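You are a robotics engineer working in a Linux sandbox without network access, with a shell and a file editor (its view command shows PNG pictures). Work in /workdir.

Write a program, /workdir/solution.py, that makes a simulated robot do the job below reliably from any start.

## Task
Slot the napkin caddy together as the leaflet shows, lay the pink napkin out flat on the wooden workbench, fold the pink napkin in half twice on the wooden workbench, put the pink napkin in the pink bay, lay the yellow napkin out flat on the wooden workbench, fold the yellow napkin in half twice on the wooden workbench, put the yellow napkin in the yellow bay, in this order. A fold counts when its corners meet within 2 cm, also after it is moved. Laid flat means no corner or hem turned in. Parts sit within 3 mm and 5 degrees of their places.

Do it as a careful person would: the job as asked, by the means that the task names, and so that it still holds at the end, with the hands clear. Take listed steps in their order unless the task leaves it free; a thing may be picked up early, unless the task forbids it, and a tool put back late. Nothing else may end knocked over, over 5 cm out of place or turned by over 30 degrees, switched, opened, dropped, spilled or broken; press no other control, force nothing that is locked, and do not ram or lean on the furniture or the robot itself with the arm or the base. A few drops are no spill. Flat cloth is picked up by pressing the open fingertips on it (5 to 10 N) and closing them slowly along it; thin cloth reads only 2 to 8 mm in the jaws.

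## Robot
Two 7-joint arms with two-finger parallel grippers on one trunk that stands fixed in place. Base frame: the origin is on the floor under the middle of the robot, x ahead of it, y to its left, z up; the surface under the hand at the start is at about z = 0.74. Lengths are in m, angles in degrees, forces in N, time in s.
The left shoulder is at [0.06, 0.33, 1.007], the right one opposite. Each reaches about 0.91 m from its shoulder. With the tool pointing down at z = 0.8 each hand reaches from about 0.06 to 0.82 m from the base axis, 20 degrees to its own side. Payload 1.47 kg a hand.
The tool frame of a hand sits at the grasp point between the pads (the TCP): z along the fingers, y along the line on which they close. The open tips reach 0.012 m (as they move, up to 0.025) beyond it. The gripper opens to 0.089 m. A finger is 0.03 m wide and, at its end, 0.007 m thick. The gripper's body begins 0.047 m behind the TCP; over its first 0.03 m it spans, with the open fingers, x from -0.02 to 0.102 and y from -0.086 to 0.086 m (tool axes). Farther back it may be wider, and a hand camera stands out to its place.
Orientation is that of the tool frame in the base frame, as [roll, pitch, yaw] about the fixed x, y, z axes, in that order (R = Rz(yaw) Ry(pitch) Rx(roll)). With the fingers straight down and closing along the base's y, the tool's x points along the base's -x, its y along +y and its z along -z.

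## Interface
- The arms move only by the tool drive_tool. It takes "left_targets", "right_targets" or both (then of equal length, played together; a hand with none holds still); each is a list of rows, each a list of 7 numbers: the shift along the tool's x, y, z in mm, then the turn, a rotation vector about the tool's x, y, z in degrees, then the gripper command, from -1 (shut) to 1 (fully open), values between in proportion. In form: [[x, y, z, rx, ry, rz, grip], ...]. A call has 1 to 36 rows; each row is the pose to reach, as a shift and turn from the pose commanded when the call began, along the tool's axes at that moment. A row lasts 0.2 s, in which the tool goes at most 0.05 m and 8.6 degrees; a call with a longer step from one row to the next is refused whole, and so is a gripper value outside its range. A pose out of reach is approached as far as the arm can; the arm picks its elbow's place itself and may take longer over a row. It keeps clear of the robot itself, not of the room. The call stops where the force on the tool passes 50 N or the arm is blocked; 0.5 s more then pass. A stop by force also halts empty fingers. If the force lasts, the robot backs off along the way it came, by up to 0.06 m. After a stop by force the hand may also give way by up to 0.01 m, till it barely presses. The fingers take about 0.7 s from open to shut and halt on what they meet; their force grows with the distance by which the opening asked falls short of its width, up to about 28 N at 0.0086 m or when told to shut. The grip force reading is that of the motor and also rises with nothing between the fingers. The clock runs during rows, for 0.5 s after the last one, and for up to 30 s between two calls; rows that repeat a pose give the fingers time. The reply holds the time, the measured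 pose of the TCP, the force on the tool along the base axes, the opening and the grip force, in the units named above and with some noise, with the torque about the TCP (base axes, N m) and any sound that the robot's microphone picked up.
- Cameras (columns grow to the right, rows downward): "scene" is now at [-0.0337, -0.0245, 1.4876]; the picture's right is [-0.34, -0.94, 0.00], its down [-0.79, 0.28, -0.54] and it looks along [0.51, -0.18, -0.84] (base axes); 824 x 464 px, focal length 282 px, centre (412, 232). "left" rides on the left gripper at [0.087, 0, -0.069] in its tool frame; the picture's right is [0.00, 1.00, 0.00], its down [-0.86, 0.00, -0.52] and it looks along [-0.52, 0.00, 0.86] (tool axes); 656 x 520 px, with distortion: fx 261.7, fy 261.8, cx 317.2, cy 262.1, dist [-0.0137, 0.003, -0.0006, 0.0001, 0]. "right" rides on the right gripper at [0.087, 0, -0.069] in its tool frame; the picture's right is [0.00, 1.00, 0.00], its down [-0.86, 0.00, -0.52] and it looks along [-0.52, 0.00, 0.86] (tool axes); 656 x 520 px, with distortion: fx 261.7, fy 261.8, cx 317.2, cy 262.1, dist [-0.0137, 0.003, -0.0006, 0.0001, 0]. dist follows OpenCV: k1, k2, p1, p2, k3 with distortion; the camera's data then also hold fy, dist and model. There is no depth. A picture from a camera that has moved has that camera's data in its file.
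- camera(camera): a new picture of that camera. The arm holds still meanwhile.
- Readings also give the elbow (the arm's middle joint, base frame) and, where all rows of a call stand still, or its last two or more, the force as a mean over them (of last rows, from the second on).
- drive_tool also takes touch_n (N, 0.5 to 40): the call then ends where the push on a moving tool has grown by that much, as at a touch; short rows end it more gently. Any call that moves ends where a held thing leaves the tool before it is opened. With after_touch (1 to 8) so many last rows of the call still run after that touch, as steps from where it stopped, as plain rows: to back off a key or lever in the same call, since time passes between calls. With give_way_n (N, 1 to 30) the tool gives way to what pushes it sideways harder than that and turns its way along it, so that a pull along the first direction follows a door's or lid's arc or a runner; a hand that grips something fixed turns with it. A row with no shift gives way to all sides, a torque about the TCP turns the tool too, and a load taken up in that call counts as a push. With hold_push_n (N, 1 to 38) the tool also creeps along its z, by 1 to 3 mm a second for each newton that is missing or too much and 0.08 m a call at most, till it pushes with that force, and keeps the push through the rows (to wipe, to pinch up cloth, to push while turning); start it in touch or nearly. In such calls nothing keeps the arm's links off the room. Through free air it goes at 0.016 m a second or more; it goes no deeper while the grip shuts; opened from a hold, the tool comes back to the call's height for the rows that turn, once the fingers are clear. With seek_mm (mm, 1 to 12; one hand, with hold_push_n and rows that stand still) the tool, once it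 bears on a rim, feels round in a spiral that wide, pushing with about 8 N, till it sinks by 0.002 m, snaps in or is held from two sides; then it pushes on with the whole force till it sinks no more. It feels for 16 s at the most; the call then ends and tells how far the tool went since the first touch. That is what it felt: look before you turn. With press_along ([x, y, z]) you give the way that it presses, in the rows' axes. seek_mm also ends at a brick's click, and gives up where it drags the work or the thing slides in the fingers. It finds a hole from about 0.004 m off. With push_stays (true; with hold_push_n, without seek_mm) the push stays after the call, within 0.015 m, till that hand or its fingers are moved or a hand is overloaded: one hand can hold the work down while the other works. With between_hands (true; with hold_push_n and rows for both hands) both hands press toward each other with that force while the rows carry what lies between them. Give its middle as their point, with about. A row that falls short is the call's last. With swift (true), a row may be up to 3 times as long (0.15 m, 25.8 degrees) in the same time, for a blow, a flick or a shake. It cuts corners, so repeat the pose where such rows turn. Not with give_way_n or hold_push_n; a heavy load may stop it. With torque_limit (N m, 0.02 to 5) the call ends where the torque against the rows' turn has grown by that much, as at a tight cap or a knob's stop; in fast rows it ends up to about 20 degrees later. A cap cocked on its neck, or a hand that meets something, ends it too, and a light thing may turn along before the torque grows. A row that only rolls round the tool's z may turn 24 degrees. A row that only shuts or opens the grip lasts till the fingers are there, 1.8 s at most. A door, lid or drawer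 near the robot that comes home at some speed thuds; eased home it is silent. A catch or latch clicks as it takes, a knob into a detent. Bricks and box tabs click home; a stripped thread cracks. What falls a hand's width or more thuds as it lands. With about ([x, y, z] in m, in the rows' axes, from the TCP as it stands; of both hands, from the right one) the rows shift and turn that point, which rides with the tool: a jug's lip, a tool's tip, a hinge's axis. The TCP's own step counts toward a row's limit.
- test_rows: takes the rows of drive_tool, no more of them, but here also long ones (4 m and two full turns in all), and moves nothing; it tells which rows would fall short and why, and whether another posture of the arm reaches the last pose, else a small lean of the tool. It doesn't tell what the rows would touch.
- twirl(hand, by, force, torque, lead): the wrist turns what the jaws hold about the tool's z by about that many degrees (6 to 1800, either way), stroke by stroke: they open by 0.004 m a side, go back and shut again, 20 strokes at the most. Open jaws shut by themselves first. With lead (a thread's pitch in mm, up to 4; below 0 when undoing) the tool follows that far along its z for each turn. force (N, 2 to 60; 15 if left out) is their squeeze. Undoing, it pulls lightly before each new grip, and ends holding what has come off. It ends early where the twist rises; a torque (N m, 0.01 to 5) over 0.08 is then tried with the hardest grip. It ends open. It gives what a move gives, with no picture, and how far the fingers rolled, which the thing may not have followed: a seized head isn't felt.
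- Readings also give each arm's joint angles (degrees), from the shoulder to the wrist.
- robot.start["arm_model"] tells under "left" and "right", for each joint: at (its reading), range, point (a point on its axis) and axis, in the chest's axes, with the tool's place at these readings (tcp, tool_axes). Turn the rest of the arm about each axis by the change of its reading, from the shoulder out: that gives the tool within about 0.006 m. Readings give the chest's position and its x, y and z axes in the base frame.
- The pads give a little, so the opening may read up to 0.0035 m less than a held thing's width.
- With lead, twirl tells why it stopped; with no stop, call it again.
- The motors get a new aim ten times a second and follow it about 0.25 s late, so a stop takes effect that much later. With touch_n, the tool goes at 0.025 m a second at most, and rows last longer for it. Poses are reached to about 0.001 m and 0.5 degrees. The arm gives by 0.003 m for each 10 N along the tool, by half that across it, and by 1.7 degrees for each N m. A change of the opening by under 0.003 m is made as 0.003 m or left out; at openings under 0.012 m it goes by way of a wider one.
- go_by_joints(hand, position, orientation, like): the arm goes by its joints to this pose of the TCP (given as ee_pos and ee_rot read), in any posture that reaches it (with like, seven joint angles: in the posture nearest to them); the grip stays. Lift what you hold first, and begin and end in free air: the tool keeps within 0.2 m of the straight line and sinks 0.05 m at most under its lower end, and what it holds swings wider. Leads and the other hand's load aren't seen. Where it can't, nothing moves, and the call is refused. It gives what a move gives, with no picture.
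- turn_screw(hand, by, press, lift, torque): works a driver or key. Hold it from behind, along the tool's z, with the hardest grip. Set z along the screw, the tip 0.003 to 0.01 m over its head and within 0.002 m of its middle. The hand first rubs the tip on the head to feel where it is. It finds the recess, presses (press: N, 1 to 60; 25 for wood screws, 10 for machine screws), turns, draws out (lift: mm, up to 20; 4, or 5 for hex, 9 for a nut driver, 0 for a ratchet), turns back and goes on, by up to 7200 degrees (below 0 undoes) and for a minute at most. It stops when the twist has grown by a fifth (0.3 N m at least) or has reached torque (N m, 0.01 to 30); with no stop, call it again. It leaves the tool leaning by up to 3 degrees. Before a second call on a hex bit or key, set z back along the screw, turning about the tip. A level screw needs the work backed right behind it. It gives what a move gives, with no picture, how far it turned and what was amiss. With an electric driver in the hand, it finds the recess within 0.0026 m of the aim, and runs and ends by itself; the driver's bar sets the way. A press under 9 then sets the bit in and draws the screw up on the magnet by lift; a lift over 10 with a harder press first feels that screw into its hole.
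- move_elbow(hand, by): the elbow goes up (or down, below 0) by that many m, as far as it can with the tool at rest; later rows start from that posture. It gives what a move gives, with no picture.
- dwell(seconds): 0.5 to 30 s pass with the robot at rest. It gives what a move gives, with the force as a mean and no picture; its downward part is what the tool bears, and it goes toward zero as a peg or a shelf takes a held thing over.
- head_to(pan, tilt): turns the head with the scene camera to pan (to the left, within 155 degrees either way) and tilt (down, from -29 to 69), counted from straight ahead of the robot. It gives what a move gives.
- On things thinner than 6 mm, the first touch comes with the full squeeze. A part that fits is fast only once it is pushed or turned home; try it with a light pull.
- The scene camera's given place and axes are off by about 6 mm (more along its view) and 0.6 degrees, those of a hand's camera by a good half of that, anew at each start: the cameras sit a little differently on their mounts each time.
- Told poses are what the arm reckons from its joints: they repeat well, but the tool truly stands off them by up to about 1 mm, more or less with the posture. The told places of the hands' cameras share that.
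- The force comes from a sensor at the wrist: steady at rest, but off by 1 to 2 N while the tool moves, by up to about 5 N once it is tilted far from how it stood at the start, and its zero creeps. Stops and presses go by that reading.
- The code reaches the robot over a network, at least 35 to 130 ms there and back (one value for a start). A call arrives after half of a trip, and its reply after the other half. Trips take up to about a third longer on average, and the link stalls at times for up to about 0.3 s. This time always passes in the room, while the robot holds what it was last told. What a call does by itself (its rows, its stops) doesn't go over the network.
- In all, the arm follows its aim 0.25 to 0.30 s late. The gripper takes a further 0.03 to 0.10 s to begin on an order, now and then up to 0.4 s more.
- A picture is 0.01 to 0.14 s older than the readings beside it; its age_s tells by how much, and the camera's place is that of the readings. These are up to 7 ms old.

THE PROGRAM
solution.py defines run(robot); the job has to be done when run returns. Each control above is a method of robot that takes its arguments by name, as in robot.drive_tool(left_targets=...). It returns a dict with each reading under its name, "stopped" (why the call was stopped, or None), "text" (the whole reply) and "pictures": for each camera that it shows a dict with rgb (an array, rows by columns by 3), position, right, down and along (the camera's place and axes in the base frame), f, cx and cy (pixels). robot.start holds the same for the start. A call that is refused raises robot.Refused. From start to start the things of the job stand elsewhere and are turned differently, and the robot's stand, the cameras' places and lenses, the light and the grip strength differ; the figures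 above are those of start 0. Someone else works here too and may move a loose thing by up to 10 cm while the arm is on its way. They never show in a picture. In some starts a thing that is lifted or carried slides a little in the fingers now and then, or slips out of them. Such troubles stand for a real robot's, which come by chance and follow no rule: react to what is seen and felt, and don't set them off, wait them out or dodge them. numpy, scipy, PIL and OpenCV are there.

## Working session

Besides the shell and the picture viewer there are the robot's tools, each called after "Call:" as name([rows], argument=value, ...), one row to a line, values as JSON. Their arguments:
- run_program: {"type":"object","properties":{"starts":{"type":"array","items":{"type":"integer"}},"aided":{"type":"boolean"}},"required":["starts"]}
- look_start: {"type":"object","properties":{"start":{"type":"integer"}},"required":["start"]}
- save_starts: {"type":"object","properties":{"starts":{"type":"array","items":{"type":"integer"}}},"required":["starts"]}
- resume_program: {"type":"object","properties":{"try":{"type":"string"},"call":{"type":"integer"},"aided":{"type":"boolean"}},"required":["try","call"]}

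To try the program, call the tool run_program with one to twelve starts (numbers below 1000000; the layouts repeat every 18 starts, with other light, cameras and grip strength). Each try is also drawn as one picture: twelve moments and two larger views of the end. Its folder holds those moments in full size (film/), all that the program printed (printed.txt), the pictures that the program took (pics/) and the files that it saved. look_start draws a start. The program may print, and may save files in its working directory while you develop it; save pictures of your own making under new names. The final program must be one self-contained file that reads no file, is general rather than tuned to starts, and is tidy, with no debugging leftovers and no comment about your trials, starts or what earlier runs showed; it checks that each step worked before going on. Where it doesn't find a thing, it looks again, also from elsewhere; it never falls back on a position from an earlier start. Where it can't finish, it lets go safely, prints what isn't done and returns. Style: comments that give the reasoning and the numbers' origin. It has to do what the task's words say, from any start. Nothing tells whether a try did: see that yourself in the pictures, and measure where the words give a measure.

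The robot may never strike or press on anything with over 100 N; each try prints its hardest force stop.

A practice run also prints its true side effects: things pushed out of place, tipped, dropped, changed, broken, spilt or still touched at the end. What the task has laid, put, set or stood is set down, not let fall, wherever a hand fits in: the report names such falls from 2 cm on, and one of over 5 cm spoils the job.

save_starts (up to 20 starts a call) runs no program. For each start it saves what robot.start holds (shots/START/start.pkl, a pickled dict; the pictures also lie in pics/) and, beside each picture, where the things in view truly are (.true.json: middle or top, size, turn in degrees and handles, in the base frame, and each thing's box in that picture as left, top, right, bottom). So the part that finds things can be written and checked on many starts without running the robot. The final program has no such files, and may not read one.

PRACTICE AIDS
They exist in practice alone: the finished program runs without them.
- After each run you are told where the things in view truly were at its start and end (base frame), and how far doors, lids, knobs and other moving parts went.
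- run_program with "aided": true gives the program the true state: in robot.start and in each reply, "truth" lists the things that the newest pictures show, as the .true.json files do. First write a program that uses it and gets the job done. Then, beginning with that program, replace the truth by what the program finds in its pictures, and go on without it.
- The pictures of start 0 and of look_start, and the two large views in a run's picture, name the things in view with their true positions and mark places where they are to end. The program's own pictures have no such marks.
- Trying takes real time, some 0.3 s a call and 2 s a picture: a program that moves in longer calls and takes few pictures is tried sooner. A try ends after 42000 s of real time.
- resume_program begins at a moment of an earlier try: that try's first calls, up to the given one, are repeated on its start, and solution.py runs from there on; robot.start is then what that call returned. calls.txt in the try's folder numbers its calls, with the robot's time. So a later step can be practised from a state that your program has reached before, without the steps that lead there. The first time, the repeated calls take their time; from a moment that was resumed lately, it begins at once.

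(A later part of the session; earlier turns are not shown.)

```bash
cd /workdir; cat dev/p7_flatten.py
```

```text
CLOTH_Z = BENCH + 0.002
PRESSED_Z = BENCH + TIP_REACH + 0.001       # the TCP while the fingertips stand on the cloth
PINCH_GAP = 0.03            # narrower jaws slip off the hem instead of buckling it
LIP = 0.0127                # a pinch leaves the hem creased this far in
SOUND_LIP = 0.0035          # least height at a corner: an ironed lip stands up to 10 mm high
# What shut jaws read: empty under 0.3 mm, on one layer of cloth 1.4 to 1.8 by the grip's strength,
# on two layers 0.35 to 0.9 more, on four 3.1 to 3.6.
HOLDS = 0.0007
TWO_LAYERS, FOUR_LAYERS = (HOLDS, 0.0032), (0.0026, 0.0039)
SPREAD = 0.85               # share of its area from which a napkin shows all four hems
PATIENCE = 6000             # s on the robot's clock after which no napkin is laid out anew


class Spoilt(Failed):
    """A step went wrong in a way that laying the napkin out anew can mend."""


def tip_pose(xy, z, yaw, pitch=0.0, roll=0.0, gap=0.0, reach=TIP_REACH):
    """The pose that brings the point between the fingertips, not the TCP, to a place."""
    q = pose(xy, z, yaw, pitch, roll, gap)
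    q[:3] -= reach * tool_axes(q)[:, 2]
    return q


def lean_toward(way, yaw, degrees):
    """The roll that points the fingers a little along a level way that runs with the closing line."""
    return degrees * np.sign(direction(yaw - 90) @ way)


def off_caddy(worker, places, half=(0.19, 0.1)):
    return (np.abs((places - worker.caddy.xy) @ worker.caddy.axes[:2, :2]) > half).any(-1)


def workable(worker, hand, q):
    """In reach, with the fingers beside the caddy. The gripper's body, which spans 0.102 to the camera's
    side and begins 0.07 above the tips, clears the sides, but not the end boards' arches or the divider."""
    turn = turn_z(q[3])[:2, :2].T
    fingers = q[:2] + box(0, 0, 0.02, 0.03) @ turn
    body = q[:2] + np.mgrid[-0.115:0.04:0.015, -0.06:0.07:0.015].reshape(2, -1).T @ turn
    clear = off_caddy(worker, fingers).all() and all(off_caddy(worker, body, half).all() for half in ((0.18, 0.065), (0.015, 0.1)))
    camera = q[:2] - CAMERA_IN_TOOL[0] * direction(q[3])
    crossed = np.linalg.norm([q[:2], camera] - SHOULDER[other(hand)], axis=1).min() < 0.175      # the robot would keep it off
    return reachable(hand, q, -0.01) and not crossed and (q[2] > 0.87 or clear)


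class Space:
    """A stretch of bare bench: the x of the bench's near edge and of the stretch's far end,
    the y of its middle and of the bench's left edge, and the places that trays take up."""

    def __init__(self, near, end, y, left, trays):
        self.near, self.end, self.y, self.left, self.trays = near, end, y, left, trays
        self.other_napkin = np.inf          # the x at which it begins
        # A hem that is let go ends up to 0.035 beyond the jaws.
        self.release = min(near + NAPKIN - 0.015, end - 0.04)
        self.middle = np.array([self.release + 0.035 - NAPKIN / 2, y])

    def on_bench(self, place, margin):
        """True if a fingertip can stand there: so far from the edges, and with its corners clear of a tray's rim."""
        return place[0] > self.near + margin and place[1] < self.left - margin and self.trays.query(place)[0] > 0.019


def abreast(middle, z, width, yaws, turn=0.0):
    """Both hands side by side, the left one on the left; turned as a pair by an angle."""
    return {h: pose(middle + side * width / 2 * direction(90 + turn), z, yaws[h] + turn, 0, 0, 0) for h, side in zip(HANDS, (1, -1))}


CAMERAS_OUTWARD = {"left": 270.0, "right": -270.0}


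def survey(worker):
    """Finds the bench's edges and the deepest stretch in front of the trays that both hands can work on."""
    for shift in (0, 0.1, -0.1):
        find_caddy(worker)
        xy = np.array([0.4, worker.caddy.xy[1] + 0.36])
        top = TopView(worker.look("left", xy + [0, shift], 0.5, 180), xy + [0, shift], np.array([0.3, 0.48]), BENCH, 0.002)
        near, left = bench_edge(top, np.array([-1, 0])), bench_edge(top, np.array([0, 1]))
        log('EDGES', near, left)
        if near is None or left is None:
            continue
        near, left = near[0][0], left[0][1]
        xs, ys = top.grid[..., 0], top.grid[..., 1]
        floors = ndimage.binary_opening(colour_masks(top.rgb, top.wood)["grey"] & top.seen, iterations=3)
        floors &= (xs > near + 0.02) & (ys < left - 0.02)
        trays = ndimage.maximum_filter(floors, 15)          # with their rims and what those hide
        blocked = trays | ~off_caddy(worker, top.grid)
        options = []
        for y in np.arange(xy[1] - 0.04, left - NAPKIN / 2 - 0.02, 0.01):
            space = Space(near, xs[blocked & (np.abs(ys - y) < NAPKIN / 2 + 0.015)].min(initial=near + 0.35), y, left, cKDTree(top.grid[trays]))
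            stages = [abreast(np.array([x, y]), z, 0.22, CAMERAS_OUTWARD)
                      for x, z in ((near - 0.03, 0.93), (near + 0.035, PRESSED_Z), (near + NAPKIN, PRESSED_Z))]
            if space.end > near + NAPKIN - 0.005 and all(workable(worker, h, stage[h]) for stage in stages for h in HANDS):
                options.append((min(space.end, near + 0.3) - 0.05 * abs(y - xy[1]), len(options), space))
        if options:
            log('SPACE', vars(max(options)[2]))
            return max(options)[2]
    raise Failed("no room was found on the bench to spread a napkin")


def napkin_in(worker, view, colour, space, centre, half, cell=0.001, least=0.005):
    def allowed(top):           # the bays have the napkins' colours, and so has the leaflet, which stands 0.56 back
        return off_caddy(worker, top.grid) & (top.grid[..., 0] < space.near + 0.55)
    return napkin_outline(view, colour, centre, half, CLOTH_Z, allowed, cell, least)


def napkin_places(worker, colour, space):
    """Where a napkin may be: where it was left, else as the head sees it, else as the hands see it from high up."""
    if colour in worker.last_seen:
        yield worker.last_seen[colour]
    worker.park(*HANDS)
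    lookouts = (("left", (0.4, space.left - 0.2)), ("left", (0.65, space.left - 0.2)), ("right", (0.45, -0.25)))
    for view in itertools.chain([worker.view("scene")], (worker.look(h, xy, 0.5, wound(h, xy, 180)) for h, xy in lookouts)):
        outline = napkin_in(worker, view, colour, space, BENCH_MIDDLE, BENCH_HALF + [0.05, 0.1], 0.003)
        if outline is not None:
            yield outline.middle


def see_napkin(worker, colour, space, height=0.4):
    """A napkin's whole outline, from straight above."""
    for xy in napkin_places(worker, colour, space):
        for extra in (0, 0.04, 0.1):
            hand = "left" if xy[1] > -0.25 else "right"
            outline = napkin_in(worker, worker.look(hand, xy, height + extra, wound(hand, xy, 180)), colour, space, xy, 0.3)
            if outline is None:
                break
            xy = worker.last_seen[colour] = outline.middle
            if outline.whole:
                state(colour, 'seen area %.3f' % (outline.area / NAPKIN ** 2))
                return outline
    raise Failed("the " + colour + " napkin was not found on the bench")


def slide(worker, hand, start, to, by=0.0):
    """Presses on the cloth and takes it along, also turning: it slips on the bench long before it does under the tips."""
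    worker.park(other(hand))
    worker.travel({hand: pose(start, 0.81, *start[3:])})
    push = worker.push([hand], 5)
    worker.go(hand, pose(z=BENCH + 0.0035 + tip_reach(start[6])), step=0.02)
    worker.go(hand, *[pose()] * 6, pose(to, yaw=start[3] + by), hold_push_n=push, step=0.03, turn=6)
    worker.go(hand, pose(z=0.86))


def drag(worker, space, outline, way, by):
    """Slides a crumpled napkin by a shift, with the shut fingertips on its farthest part along a way."""
    inner = outline.top.grid[ndimage.binary_erosion(outline.mask, iterations=14)]
    for place in inner[np.argsort(-inner @ way)][::200]:
        goal = np.clip(place + by, [space.near + 0.03, -np.inf], [np.inf, space.left - 0.03])
        for hand in sorted(HANDS, key=lambda h: np.linalg.norm(SHOULDER[h] - place)):
            start = pose(place, PRESSED_Z, wound(hand, place, 180, 180), 0, 0, 0)
            if space.on_bench(place, 0.02) and workable(worker, hand, start) and workable(worker, hand, pose(goal, *start[2:])):
                log('DRAG', hand, place, by)
                slide(worker, hand, start, goal)
                return outline.middle + goal - place
    raise Failed("no hand reaches a napkin")


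def clear_space(worker, colour, later, space):
    """Slides the napkin whose turn is still to come behind the stretch where the other will be spread.
    If the two are crumpled up against each other, that other one is drawn away first."""
    for attempt in range(6):
        behind = see_napkin(worker, later, space)
        outline = napkin_in(worker, behind.top.view, colour, space, behind.middle, 0.3, least=0.001)
        lacking = space.release + 0.04 - behind.points[:, 0].min()
        if lacking < 0 and not behind.touches(outline):
            return
        if behind.touches(outline) and attempt % 3 < 2:
            outline = see_napkin(worker, colour, space)
            if outline.area < 0.6 * NAPKIN ** 2:
                way = unit(unit(outline.middle - behind.middle) + 3 * (space.middle - outline.middle))
                worker.last_seen[colour] = drag(worker, space, outline, way, 0.07 * way)
                continue
        worker.last_seen[later] = drag(worker, space, behind, np.array([-1, 0]), np.array([max(lacking, 0) + 0.035, 0]))


def see_alone(worker, colour, later, space):
    """A napkin's outline, with the other one out of its way."""
    for cleared in (False, True):
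        outline = see_napkin(worker, colour, space)
        behind = later and napkin_in(worker, outline.top.view, later, space, outline.middle, 0.3, least=0.001)
        space.other_napkin = behind.points[:, 0].min() if behind else np.inf
        if cleared or not (outline.touches(behind, 0.006) or space.other_napkin < space.release + 0.03):
            return outline
        clear_space(worker, colour, later, space)


def pinch(worker, spots, span=PINCH_GAP, floor=BENCH):
    """Each hand takes a loop of cloth at its {hand: (place on the edge, outward normal, yaw)}. The outer
    finger starts beside the cloth and sweeps in while the inner one stays, so that nothing is dragged.
    The hand leans so that the outer tip is the lower one; level, it may skim over the hem. The jaws
    close in small steps, since the push is not kept up while they move."""
    empty = sorted(spots, key=lambda h: h in worker.parked)
    for wide, lean, push in ((span, 2, 10), (span + 0.012, 0, 12)):
        starts = {}
        for h in empty:
            place, out, yaw = spots[h]
            starts[h] = tip_pose(place - (wide / 2 - 0.002) * out, floor + 0.035, yaw, 0, lean_toward(-out, yaw, lean), wide)
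        worker.travel(starts)
        push = worker.push(empty, push)
        worker.move({h: [pose(z=floor + 0.003 + tip_reach(wide))] for h in empty}, step=0.02)
        if any(worker.force(h)[2] > push for h in empty):       # cloth yields, so a finger stands on a rim
            log('NOTE rim')
            return False
        gaps = [wide, wide, *np.linspace(wide, 0.013, 6)[1:], 0, 0]
        worker.move({h: [pose(starts[h][:2] - (wide - g) / 2 * spots[h][1], gap=g) for g in gaps] for h in empty}, hold_push_n=push)
        worker.move({h: [pose(z=floor + 0.045, roll=0), pose()] for h in empty})
        log('PINCH', lean, [worker.opening(h) for h in spots])
        empty = [h for h in empty if worker.opening(h) < HOLDS]
        if not empty:
            return True
    return False


def holding(worker, hands, layers=(HOLDS, np.inf)):
    return all(layers[0] < worker.opening(h) < layers[1] for h in hands)


def let_go(worker, hands):
    worker.still({h: [0.045] for h in hands})
    worker.move({h: [pose(z=max(worker.aim[h][2], 0.88))] for h in hands})


def corner_score(corner, leg=None):
    """1 for a right angle whose legs run as hems do, at 45 degrees to the dots; less for other bends."""
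    sharp = np.clip((135 - corner["angle"]) / 35, 0, 1)
    hems = np.exp(-(np.array(corner["skew"]) / 16) ** 2)
    return sharp * (0.2 + 0.4 * (hems.mean() if leg is None else hems[leg]) + 0.4 * hems.prod() * (corner["angle"] > 65))


def lay_by_corner(worker, colour, space, outline, inset, chance):
    """Hangs the napkin by its likeliest corner, so that it falls open, and draws it out along the bench."""
    options = []
    for corner, hand, flip in itertools.product(outline.corners(), HANDS, (90, -90)):
        yaw = wound(hand, corner["tip"], heading(corner["out"]) + flip)
        turn = wrap(-90 - heading(corner["out"]))
        end = pose(space.middle + [0.01, -0.13], 0.785, yaw + turn, 0, 0, 0)
        begin = pose(end[:2] + [0, 0.4], 1.12, yaw + turn, 0, 0, 0)     # the diagonal is 0.36 long
        poses = pose(corner["tip"], PRESSED_Z, yaw, 0, 0, 0), begin, end
        if space.on_bench(corner["tip"], 0.008) and all(workable(worker, hand, q) for q in poses):
            score = corner_score(corner) + 4 * np.linalg.norm(corner["tip"] - outline.middle) - abs(turn) / 500
            options.append((score + 2 * chance(), len(options), hand, corner, yaw, begin, end))
    if not options:
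        way = space.middle - outline.middle
        worker.last_seen[colour] = drag(worker, space, outline, way, way + np.clip([chance(), chance()], -0.03, 0.03))
        return
    _, _, hand, corner, yaw, begin, end = max(options)
    log('ONE', inset, hand, corner['tip'], corner['angle'], corner['skew'], yaw, end[3] - yaw)
    worker.park(other(hand))
    if pinch(worker, {hand: (corner["tip"] - inset * corner["out"], corner["out"], yaw)}, 0.036):
        def on_way(share, z):
            return pose(begin[:2] + share * (end[:2] - begin[:2]), z)
        worker.go(hand, pose(outline.middle, 0.97), pose(z=1.12), begin, step=0.045)
        worker.go(hand, on_way(0.3, 1.06), on_way(0.55, 0.96), on_way(0.8, 0.85), end, step=0.04)
        worker.last_seen[colour] = space.middle
    let_go(worker, [hand])


def spot_beside(outline, index, way, inset):
    """The first place along the edge from a corner where the inner finger would stand on the cloth.
    At 12 mm the fingers just cover the corner, so that their crease runs right to it."""
    for along in range(12, 70, 3):
        place, normal = outline.hem(index + way * along, 11)
        place = place - inset * normal
        finger = place - (PINCH_GAP + 0.001) * normal + np.linspace(-0.012, 0.012, 7)[:, None] * [-normal[1], normal[0]]
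        if outline.top.sample(outline.mask, finger).mean() > 0.7:
            break
    return place, normal


def hands_apart(poses):
    """True if neither the grippers with their cameras nor a gripper and the other arm come too close."""
    share = np.linspace(0, 1, 12)[:, None]
    body = {h: q[:2] - 0.087 * share * direction(q[3]) for h, q in poses.items()}
    arm = {h: SHOULDER[h] + share * (q[:2] - SHOULDER[h]) for h, q in poses.items()}
    return all(cKDTree(body[h]).query(body[other(h)])[0].min() > 0.1 and cKDTree(arm[h]).query(poses[other(h)][:2])[0] > 0.125
               for h in HANDS)


def lane(space, width):
    """The y along which two hands lay a napkin. The left one has no room to spare toward its shoulder."""
    return space.y - max(width - 0.22, 0) / 2


class Pair:
    """A way for both hands to take two places of the outline and to bring them abreast."""

    def __init__(self, ends, flips):
        self.turn, self.width = wrap(heading(ends[0][0] - ends[1][0]) - 90), np.linalg.norm(ends[0][0] - ends[1][0])
        self.spots = {h: (*end, wound(h, end[0], heading(end[1]) + flip)) for h, end, flip in zip(HANDS, ends, flips)}
        self.yaws = {h: spot[2] - self.turn - wrap(spot[2] - self.turn - 90, 180) for h, spot in self.spots.items()}
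        self.turns_over = (ends[0][1] + ends[1][1]) @ direction(self.turn) < 0
        cameras_inward = (wrap(self.yaws["left"]) > 0) + (wrap(self.yaws["right"]) < 0)
        self.cost = abs(self.turn) / 300 + 0.1 * cameras_inward

    def possible(self, worker, space):
        y = lane(space, self.width)
        stages = [{h: pose(place, PRESSED_Z, yaw, 0, 0, 0) for h, (place, _, yaw) in self.spots.items()},
                  abreast(np.array([space.near - 0.03, y]), 0.93, self.width, self.yaws),
                  abreast(np.array([space.release, y]), 0.79, self.width, self.yaws)]
        return abs(self.turn) < 125 and all(hands_apart(s) and all(workable(worker, h, s[h]) for h in HANDS) for s in stages)


def likely_hems(outline):
    """Stretches of the outline as (first index, last index, score): 2.6 for a whole hem between two corners."""
    corners = outline.corners()
    for a, b in itertools.permutations(corners, 2):
        length = np.linalg.norm(a["tip"] - b["tip"])
        yield a["index"], b["index"], corner_score(a, 1) + corner_score(b, 0) + 0.6 * np.exp(-((length - 0.245) / 0.02) ** 2)
    for corner in corners:          # the hem's other corner may be hidden
        yield corner["index"], corner["index"] + 225, corner_score(corner, 1)
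        yield corner["index"] - 225, corner["index"], corner_score(corner, 0)


def best_pair(worker, outline, space, inset, stale, worn, chance):
    """The stretch of outline that is most like a hem: its score and the Pair that takes it. A pinch leaves a
    ridge, and turning the napkin over makes that a lip by which the hem can be folded; so a whole hem is
    rather laid that way, and a spread napkin always. So is a doubled one, that its open side may get its turn.
    If the last lay is stale, the same edge is not laid the same way again. If the near hem is worn, a side is taken."""
    spread = outline.area > SPREAD * NAPKIN ** 2
    options = []
    for first, last, score in likely_hems(outline):
        length = np.linalg.norm(outline.run(first, first + 1) - outline.run(last, last + 1))
        way_round = 0.001 * ((last - first) % len(outline.points))
        ends = spot_beside(outline, first, 1, inset), spot_beside(outline, last, -1, inset)
        if not 0.15 < length < 0.32 or way_round > 1.3 * length or not all(space.on_bench(p + 0.006 * n, 0.003) for p, n in ends):
            continue
        score -= way_round / length - 1
        luck = chance()
        for order, flips in itertools.product((ends, ends[::-1]), itertools.product((90, -90), repeat=2)):
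            pair = Pair(order, flips)
            in_line = abs(pair.turn) < 45
            if not (stale and in_line and not pair.turns_over) and pair.possible(worker, space):
                liking = pair.turns_over * (3 if spread else 0.9 if score > 2.1 else 0.6 if inset else -0.5)
                # A hem that is nearly in place is taken as it lies: turned, it would bring old creases to the sides.
                cost = pair.cost + (1.5 * in_line if worn else abs(pair.turn) * (0.01 if spread else 0.005 * (score > 2.1)))
                options.append((score + liking - cost + luck, len(options), score, pair))
    return max(options)[2:] if options else (0, None)


def lay_by_pair(worker, colour, space, outline, pair):
    """Hangs the napkin between both hands in front of the bench and draws it in over the edge, which
    sweeps the lower hem out. Lowered onto the bench instead, that hem would roll under.
    Returns whether both hands kept their hold."""
    def follow(stages, **options):
        worker.move({h: [stage[h] for stage in stages] for h in HANDS}, **options)

    log('TWO', 'FLIP' if pair.turns_over else 'STRAIGHT', pair.spots, pair.yaws, pair.turn)
    if pinch(worker, pair.spots):
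        left, right = (worker.aim[h][:2] for h in HANDS)
        width, yaws, turn = np.linalg.norm(left - right) - 0.004, pair.yaws, pair.turn
        over = np.array([space.near + 0.1, lane(space, width)])
        follow([abreast(((left + right) / 2 + outline.middle) / 2, 0.88, width, yaws, turn)]
               + [abreast(outline.middle + t * (over - outline.middle), 1.05, width, yaws, turn * (1 - t))
                  for t in np.linspace(0, 1, int(abs(turn) / 15) + 2)], step=0.045)
        # Taut at 2 N, then 5 mm of slack.
        follow([abreast(over, 1.05, max(width, 0.26), yaws)], step=0.004, touch_n=2)
        width = worker.at("left")[1] - worker.at("right")[1] - 0.005
        log('WIDTH', width, [worker.opening(h) for h in HANDS])
        front = space.near - 0.03 if holding(worker, HANDS) else space.near + 0.03
        path = ((front, 1.05), (front, 1.05), (front, 0.93), (space.near + 0.03, 0.86), (space.near + 0.12, 0.80), (space.release, 0.79))
        follow([abreast(np.array([x, lane(space, width)]), z, width, yaws) for x, z in path], step=0.03)
        worker.last_seen[colour] = space.middle
    held = holding(worker, HANDS)
    let_go(worker, HANDS)
    return held


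def iron(worker, place, out):
    """Strokes the hem at a place outward: one fingertip holds the cloth 44 mm inside it, and the other,
    which bears less, pushes over what stands up."""
    inner = place - 0.044 * out
    # Reaching across gets the arms in each other's way, but close to its shoulder the left one folds up tight and may stick.
    tight = np.linalg.norm(place - SHOULDER["left"]) < 0.2 and place[1] < 0.22
    for hand in HANDS[::-1] if tight else HANDS if place[1] < 0.27 else ["left"]:
        yaws = sorted((wound(hand, inner, heading(out) + side) for side in (90, -90)), key=lambda y: abs(y - worker.aim[hand][3]))
        for yaw in yaws:
            start = tip_pose(inner, 0.78, yaw, 0, lean_toward(out, yaw, 1.5))
            stroke = [pose(start[:2] + gap / 2 * out, BENCH + 0.003 + tip_reach(gap), *start[3:6], gap)
                      for gap in (0, 0, 0, *np.linspace(0.013, 0.06, 6))]
            if workable(worker, hand, stroke[0]) and workable(worker, hand, stroke[-1]):
                worker.park(other(hand))
                worker.travel({hand: start})
                push = worker.push([hand], 4)
                worker.go(hand, stroke[0], step=0.02)
                worker.go(hand, *stroke[1:], hold_push_n=push)
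                worker.go(hand, pose(z=TRAVEL_Z))
                log('IRON', hand, place, out)
                return
    log('NOIRON', place, out)


def strokes(square, again):
    """Where to iron, as (place on the cloth, way outward). At first both ways at each corner, where the jaws
    have left creases; if that was not enough, wherever the napkin is still short."""
    axes = square.ahead, square.left
    if again:
        lines = [(axis, aside) for axis in (0, 1) for aside in (-0.11, -0.055, 0, 0.055, 0.11) if square.span(axis, aside) < NAPKIN - 0.006]
    else:
        lines = itertools.product((0, 1), (-0.11, 0.11))
    return [(square.middle + aside * axes[1 - axis], way * axes[axis]) for axis, aside in lines for way in (-1, 1)]


def square_up(worker, colour, space, square, by):
    """Slides an open napkin away from the robot by a length and turns it square. Returns its new outline."""
    start = pose(square.middle, 0, wound("left", square.middle, square.yaw, 180), 0, 0, FULL_GAP)
    slide(worker, "left", start, square.middle + [by, 0], -square.yaw)
    log('NOTE squared', round(by, 3))
    return see_napkin(worker, colour, space)


def lies_open(outline):
    """True if no more than a hem or a corner is turned in."""
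    return Rectangle(outline, 0).fits(NAPKIN, 0.03, 0.01, 0.03)


def lies_flat(outline):
    """A hem or corner that is turned in takes a whole lip's width, 12 mm, off the outline."""
    return Rectangle(outline, 0).fits(NAPKIN, 0.008, 0.006, 0.008)


def smooth_out(worker, colour, space, outline):
    """Irons a napkin that lies open, twice if need be. Returns its new outline."""
    for again in (False, True):
        square = Rectangle(outline, 0)
        # The fingers need 0.033 beyond the far hem's crease, and both hands work best square to the robot.
        crowded = square.middle[0] + square.size[0] / 2 - again * LIP + 0.033 - min(space.end, space.other_napkin)
        if crowded > 0.004 or abs(square.yaw) > 8:
            outline = square_up(worker, colour, space, square, -max(crowded, 0))
            square = Rectangle(outline, 0)
        for start, out in strokes(square, again):
            iron(worker, outline.leaves(start, out), out)
        outline = see_napkin(worker, colour, space)
        if lies_flat(outline) or not lies_open(outline):
            break
    return outline


def lip_heights(worker, colour, space, outline):
    """How high the far and the near hem of an open napkin stand, each at its left and right corner.
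    What is raised shifts against the bench as the camera moves along a side."""
    square = Rectangle(outline, 0)
    heights = np.zeros((2, 2))
    for column, side in enumerate((1, -1)):
        beside = side * square.left
        views = [worker.look("left", square.middle + NAPKIN / 2 * beside + side * along * square.ahead, 0.17, square.yaw + 90, 22)
                 for along in (-0.042, 0.042)]
        outlines = [napkin_in(worker, view, colour, space, square.middle, 0.18) for view in views]
        lenses = np.array([view.frame.origin for view in views])
        for row, end in enumerate((1, -1) if all(outlines) else ()):
            diagonal = end * square.ahead + beside
            reach = np.array([(o.points @ diagonal).max() for o in outlines])
            slope = (reach - lenses[:, :2] @ diagonal) / (lenses[:, 2] - CLOTH_Z)
            heights[row, column] = (reach[1] - reach[0]) / (slope[1] - slope[0])
    return heights


def lay_flat(worker, colour, later, space, doubled, dice):
    """Lays the napkin out again and again, each time by the best corners that show, till it is a full
    square. Returns its Rectangle; the far hem is then left with a low lip that points outward."""
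    laid, by_corner, stuck, area, turned_over, attempt = None, False, int(doubled), 0, 0, 0
    while worker.reading["time_s"] < PATIENCE:
        attempt += 1
        outline = see_alone(worker, colour, later, space)
        far = near = np.zeros(2)
        if laid and laid.turns_over and not stuck and lies_open(outline):
            outline = smooth_out(worker, colour, space, outline)
            if lies_open(outline):
                far, near = lip_heights(worker, colour, space, outline)
            square = Rectangle(outline, 0)
            # A far corner that is tucked under hardly dents the outline, but shortens its hem by 7 mm or more.
            # One that lacks its lip curls in the first fold two times in three, so that is the last resort.
            lost = NAPKIN - np.linalg.norm(square.tips[0] - square.tips[1])
            if lies_flat(outline) and (far.min() > SOUND_LIP and lost < 0.007 if attempt < 14 else lost < 0.011):
                return square
        # A finger has to stand between the near hem and the bench's edge.
        if outline.area > 0.9 * NAPKIN ** 2 and outline.points[:, 0].min() < space.near + 0.011:
            square = Rectangle(outline, 0)
            outline = square_up(worker, colour, space, square, space.near + 0.018 - square.middle[0] - square.points[:, 0].min())
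        before, area = area, outline.area / NAPKIN ** 2
        gained = area > before + 0.05
        # Turning over swaps the hems, and the corners that stood with those that lay flat. That gives two lips
        # at once if both near corners lie flat, and in a second go if both far ones stand. Else a side is taken.
        turned_over = turned_over + 1 if laid and laid.turns_over and abs(laid.turn) < 60 and area > SPREAD else 0
        worn = turned_over > 2 or (turned_over > 0 and near.max() > SOUND_LIP > far.min())
        # A napkin that stays small is doubled along the edge taken. A pinch inside the edge gets the top layer alone.
        stuck = 0 if area > 0.7 or by_corner or (laid and gained) else stuck + bool(laid)
        inset = 0.015 * bool(stuck)

        def chance():               # grows, so that a grip that keeps failing is not chosen for ever
            return dice.normal(0, min(0.025 + 0.015 * attempt, 0.3))
        score, pair = best_pair(worker, outline, space, inset, laid and not gained, worn, chance)
        log('PAIR', score, stuck, 'worn' * bool(worn))
        by_corner = pair is None or stuck > 2 or score < (0.3 if by_corner or area > 0.8 else 2.0 if area < 0.42 else 0.9)
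        if by_corner:
            lay_by_corner(worker, colour, space, outline, inset, chance)
        laid = pair if not by_corner and lay_by_pair(worker, colour, space, outline, pair) else None
    raise Failed("the " + colour + " napkin could not be laid flat")
```

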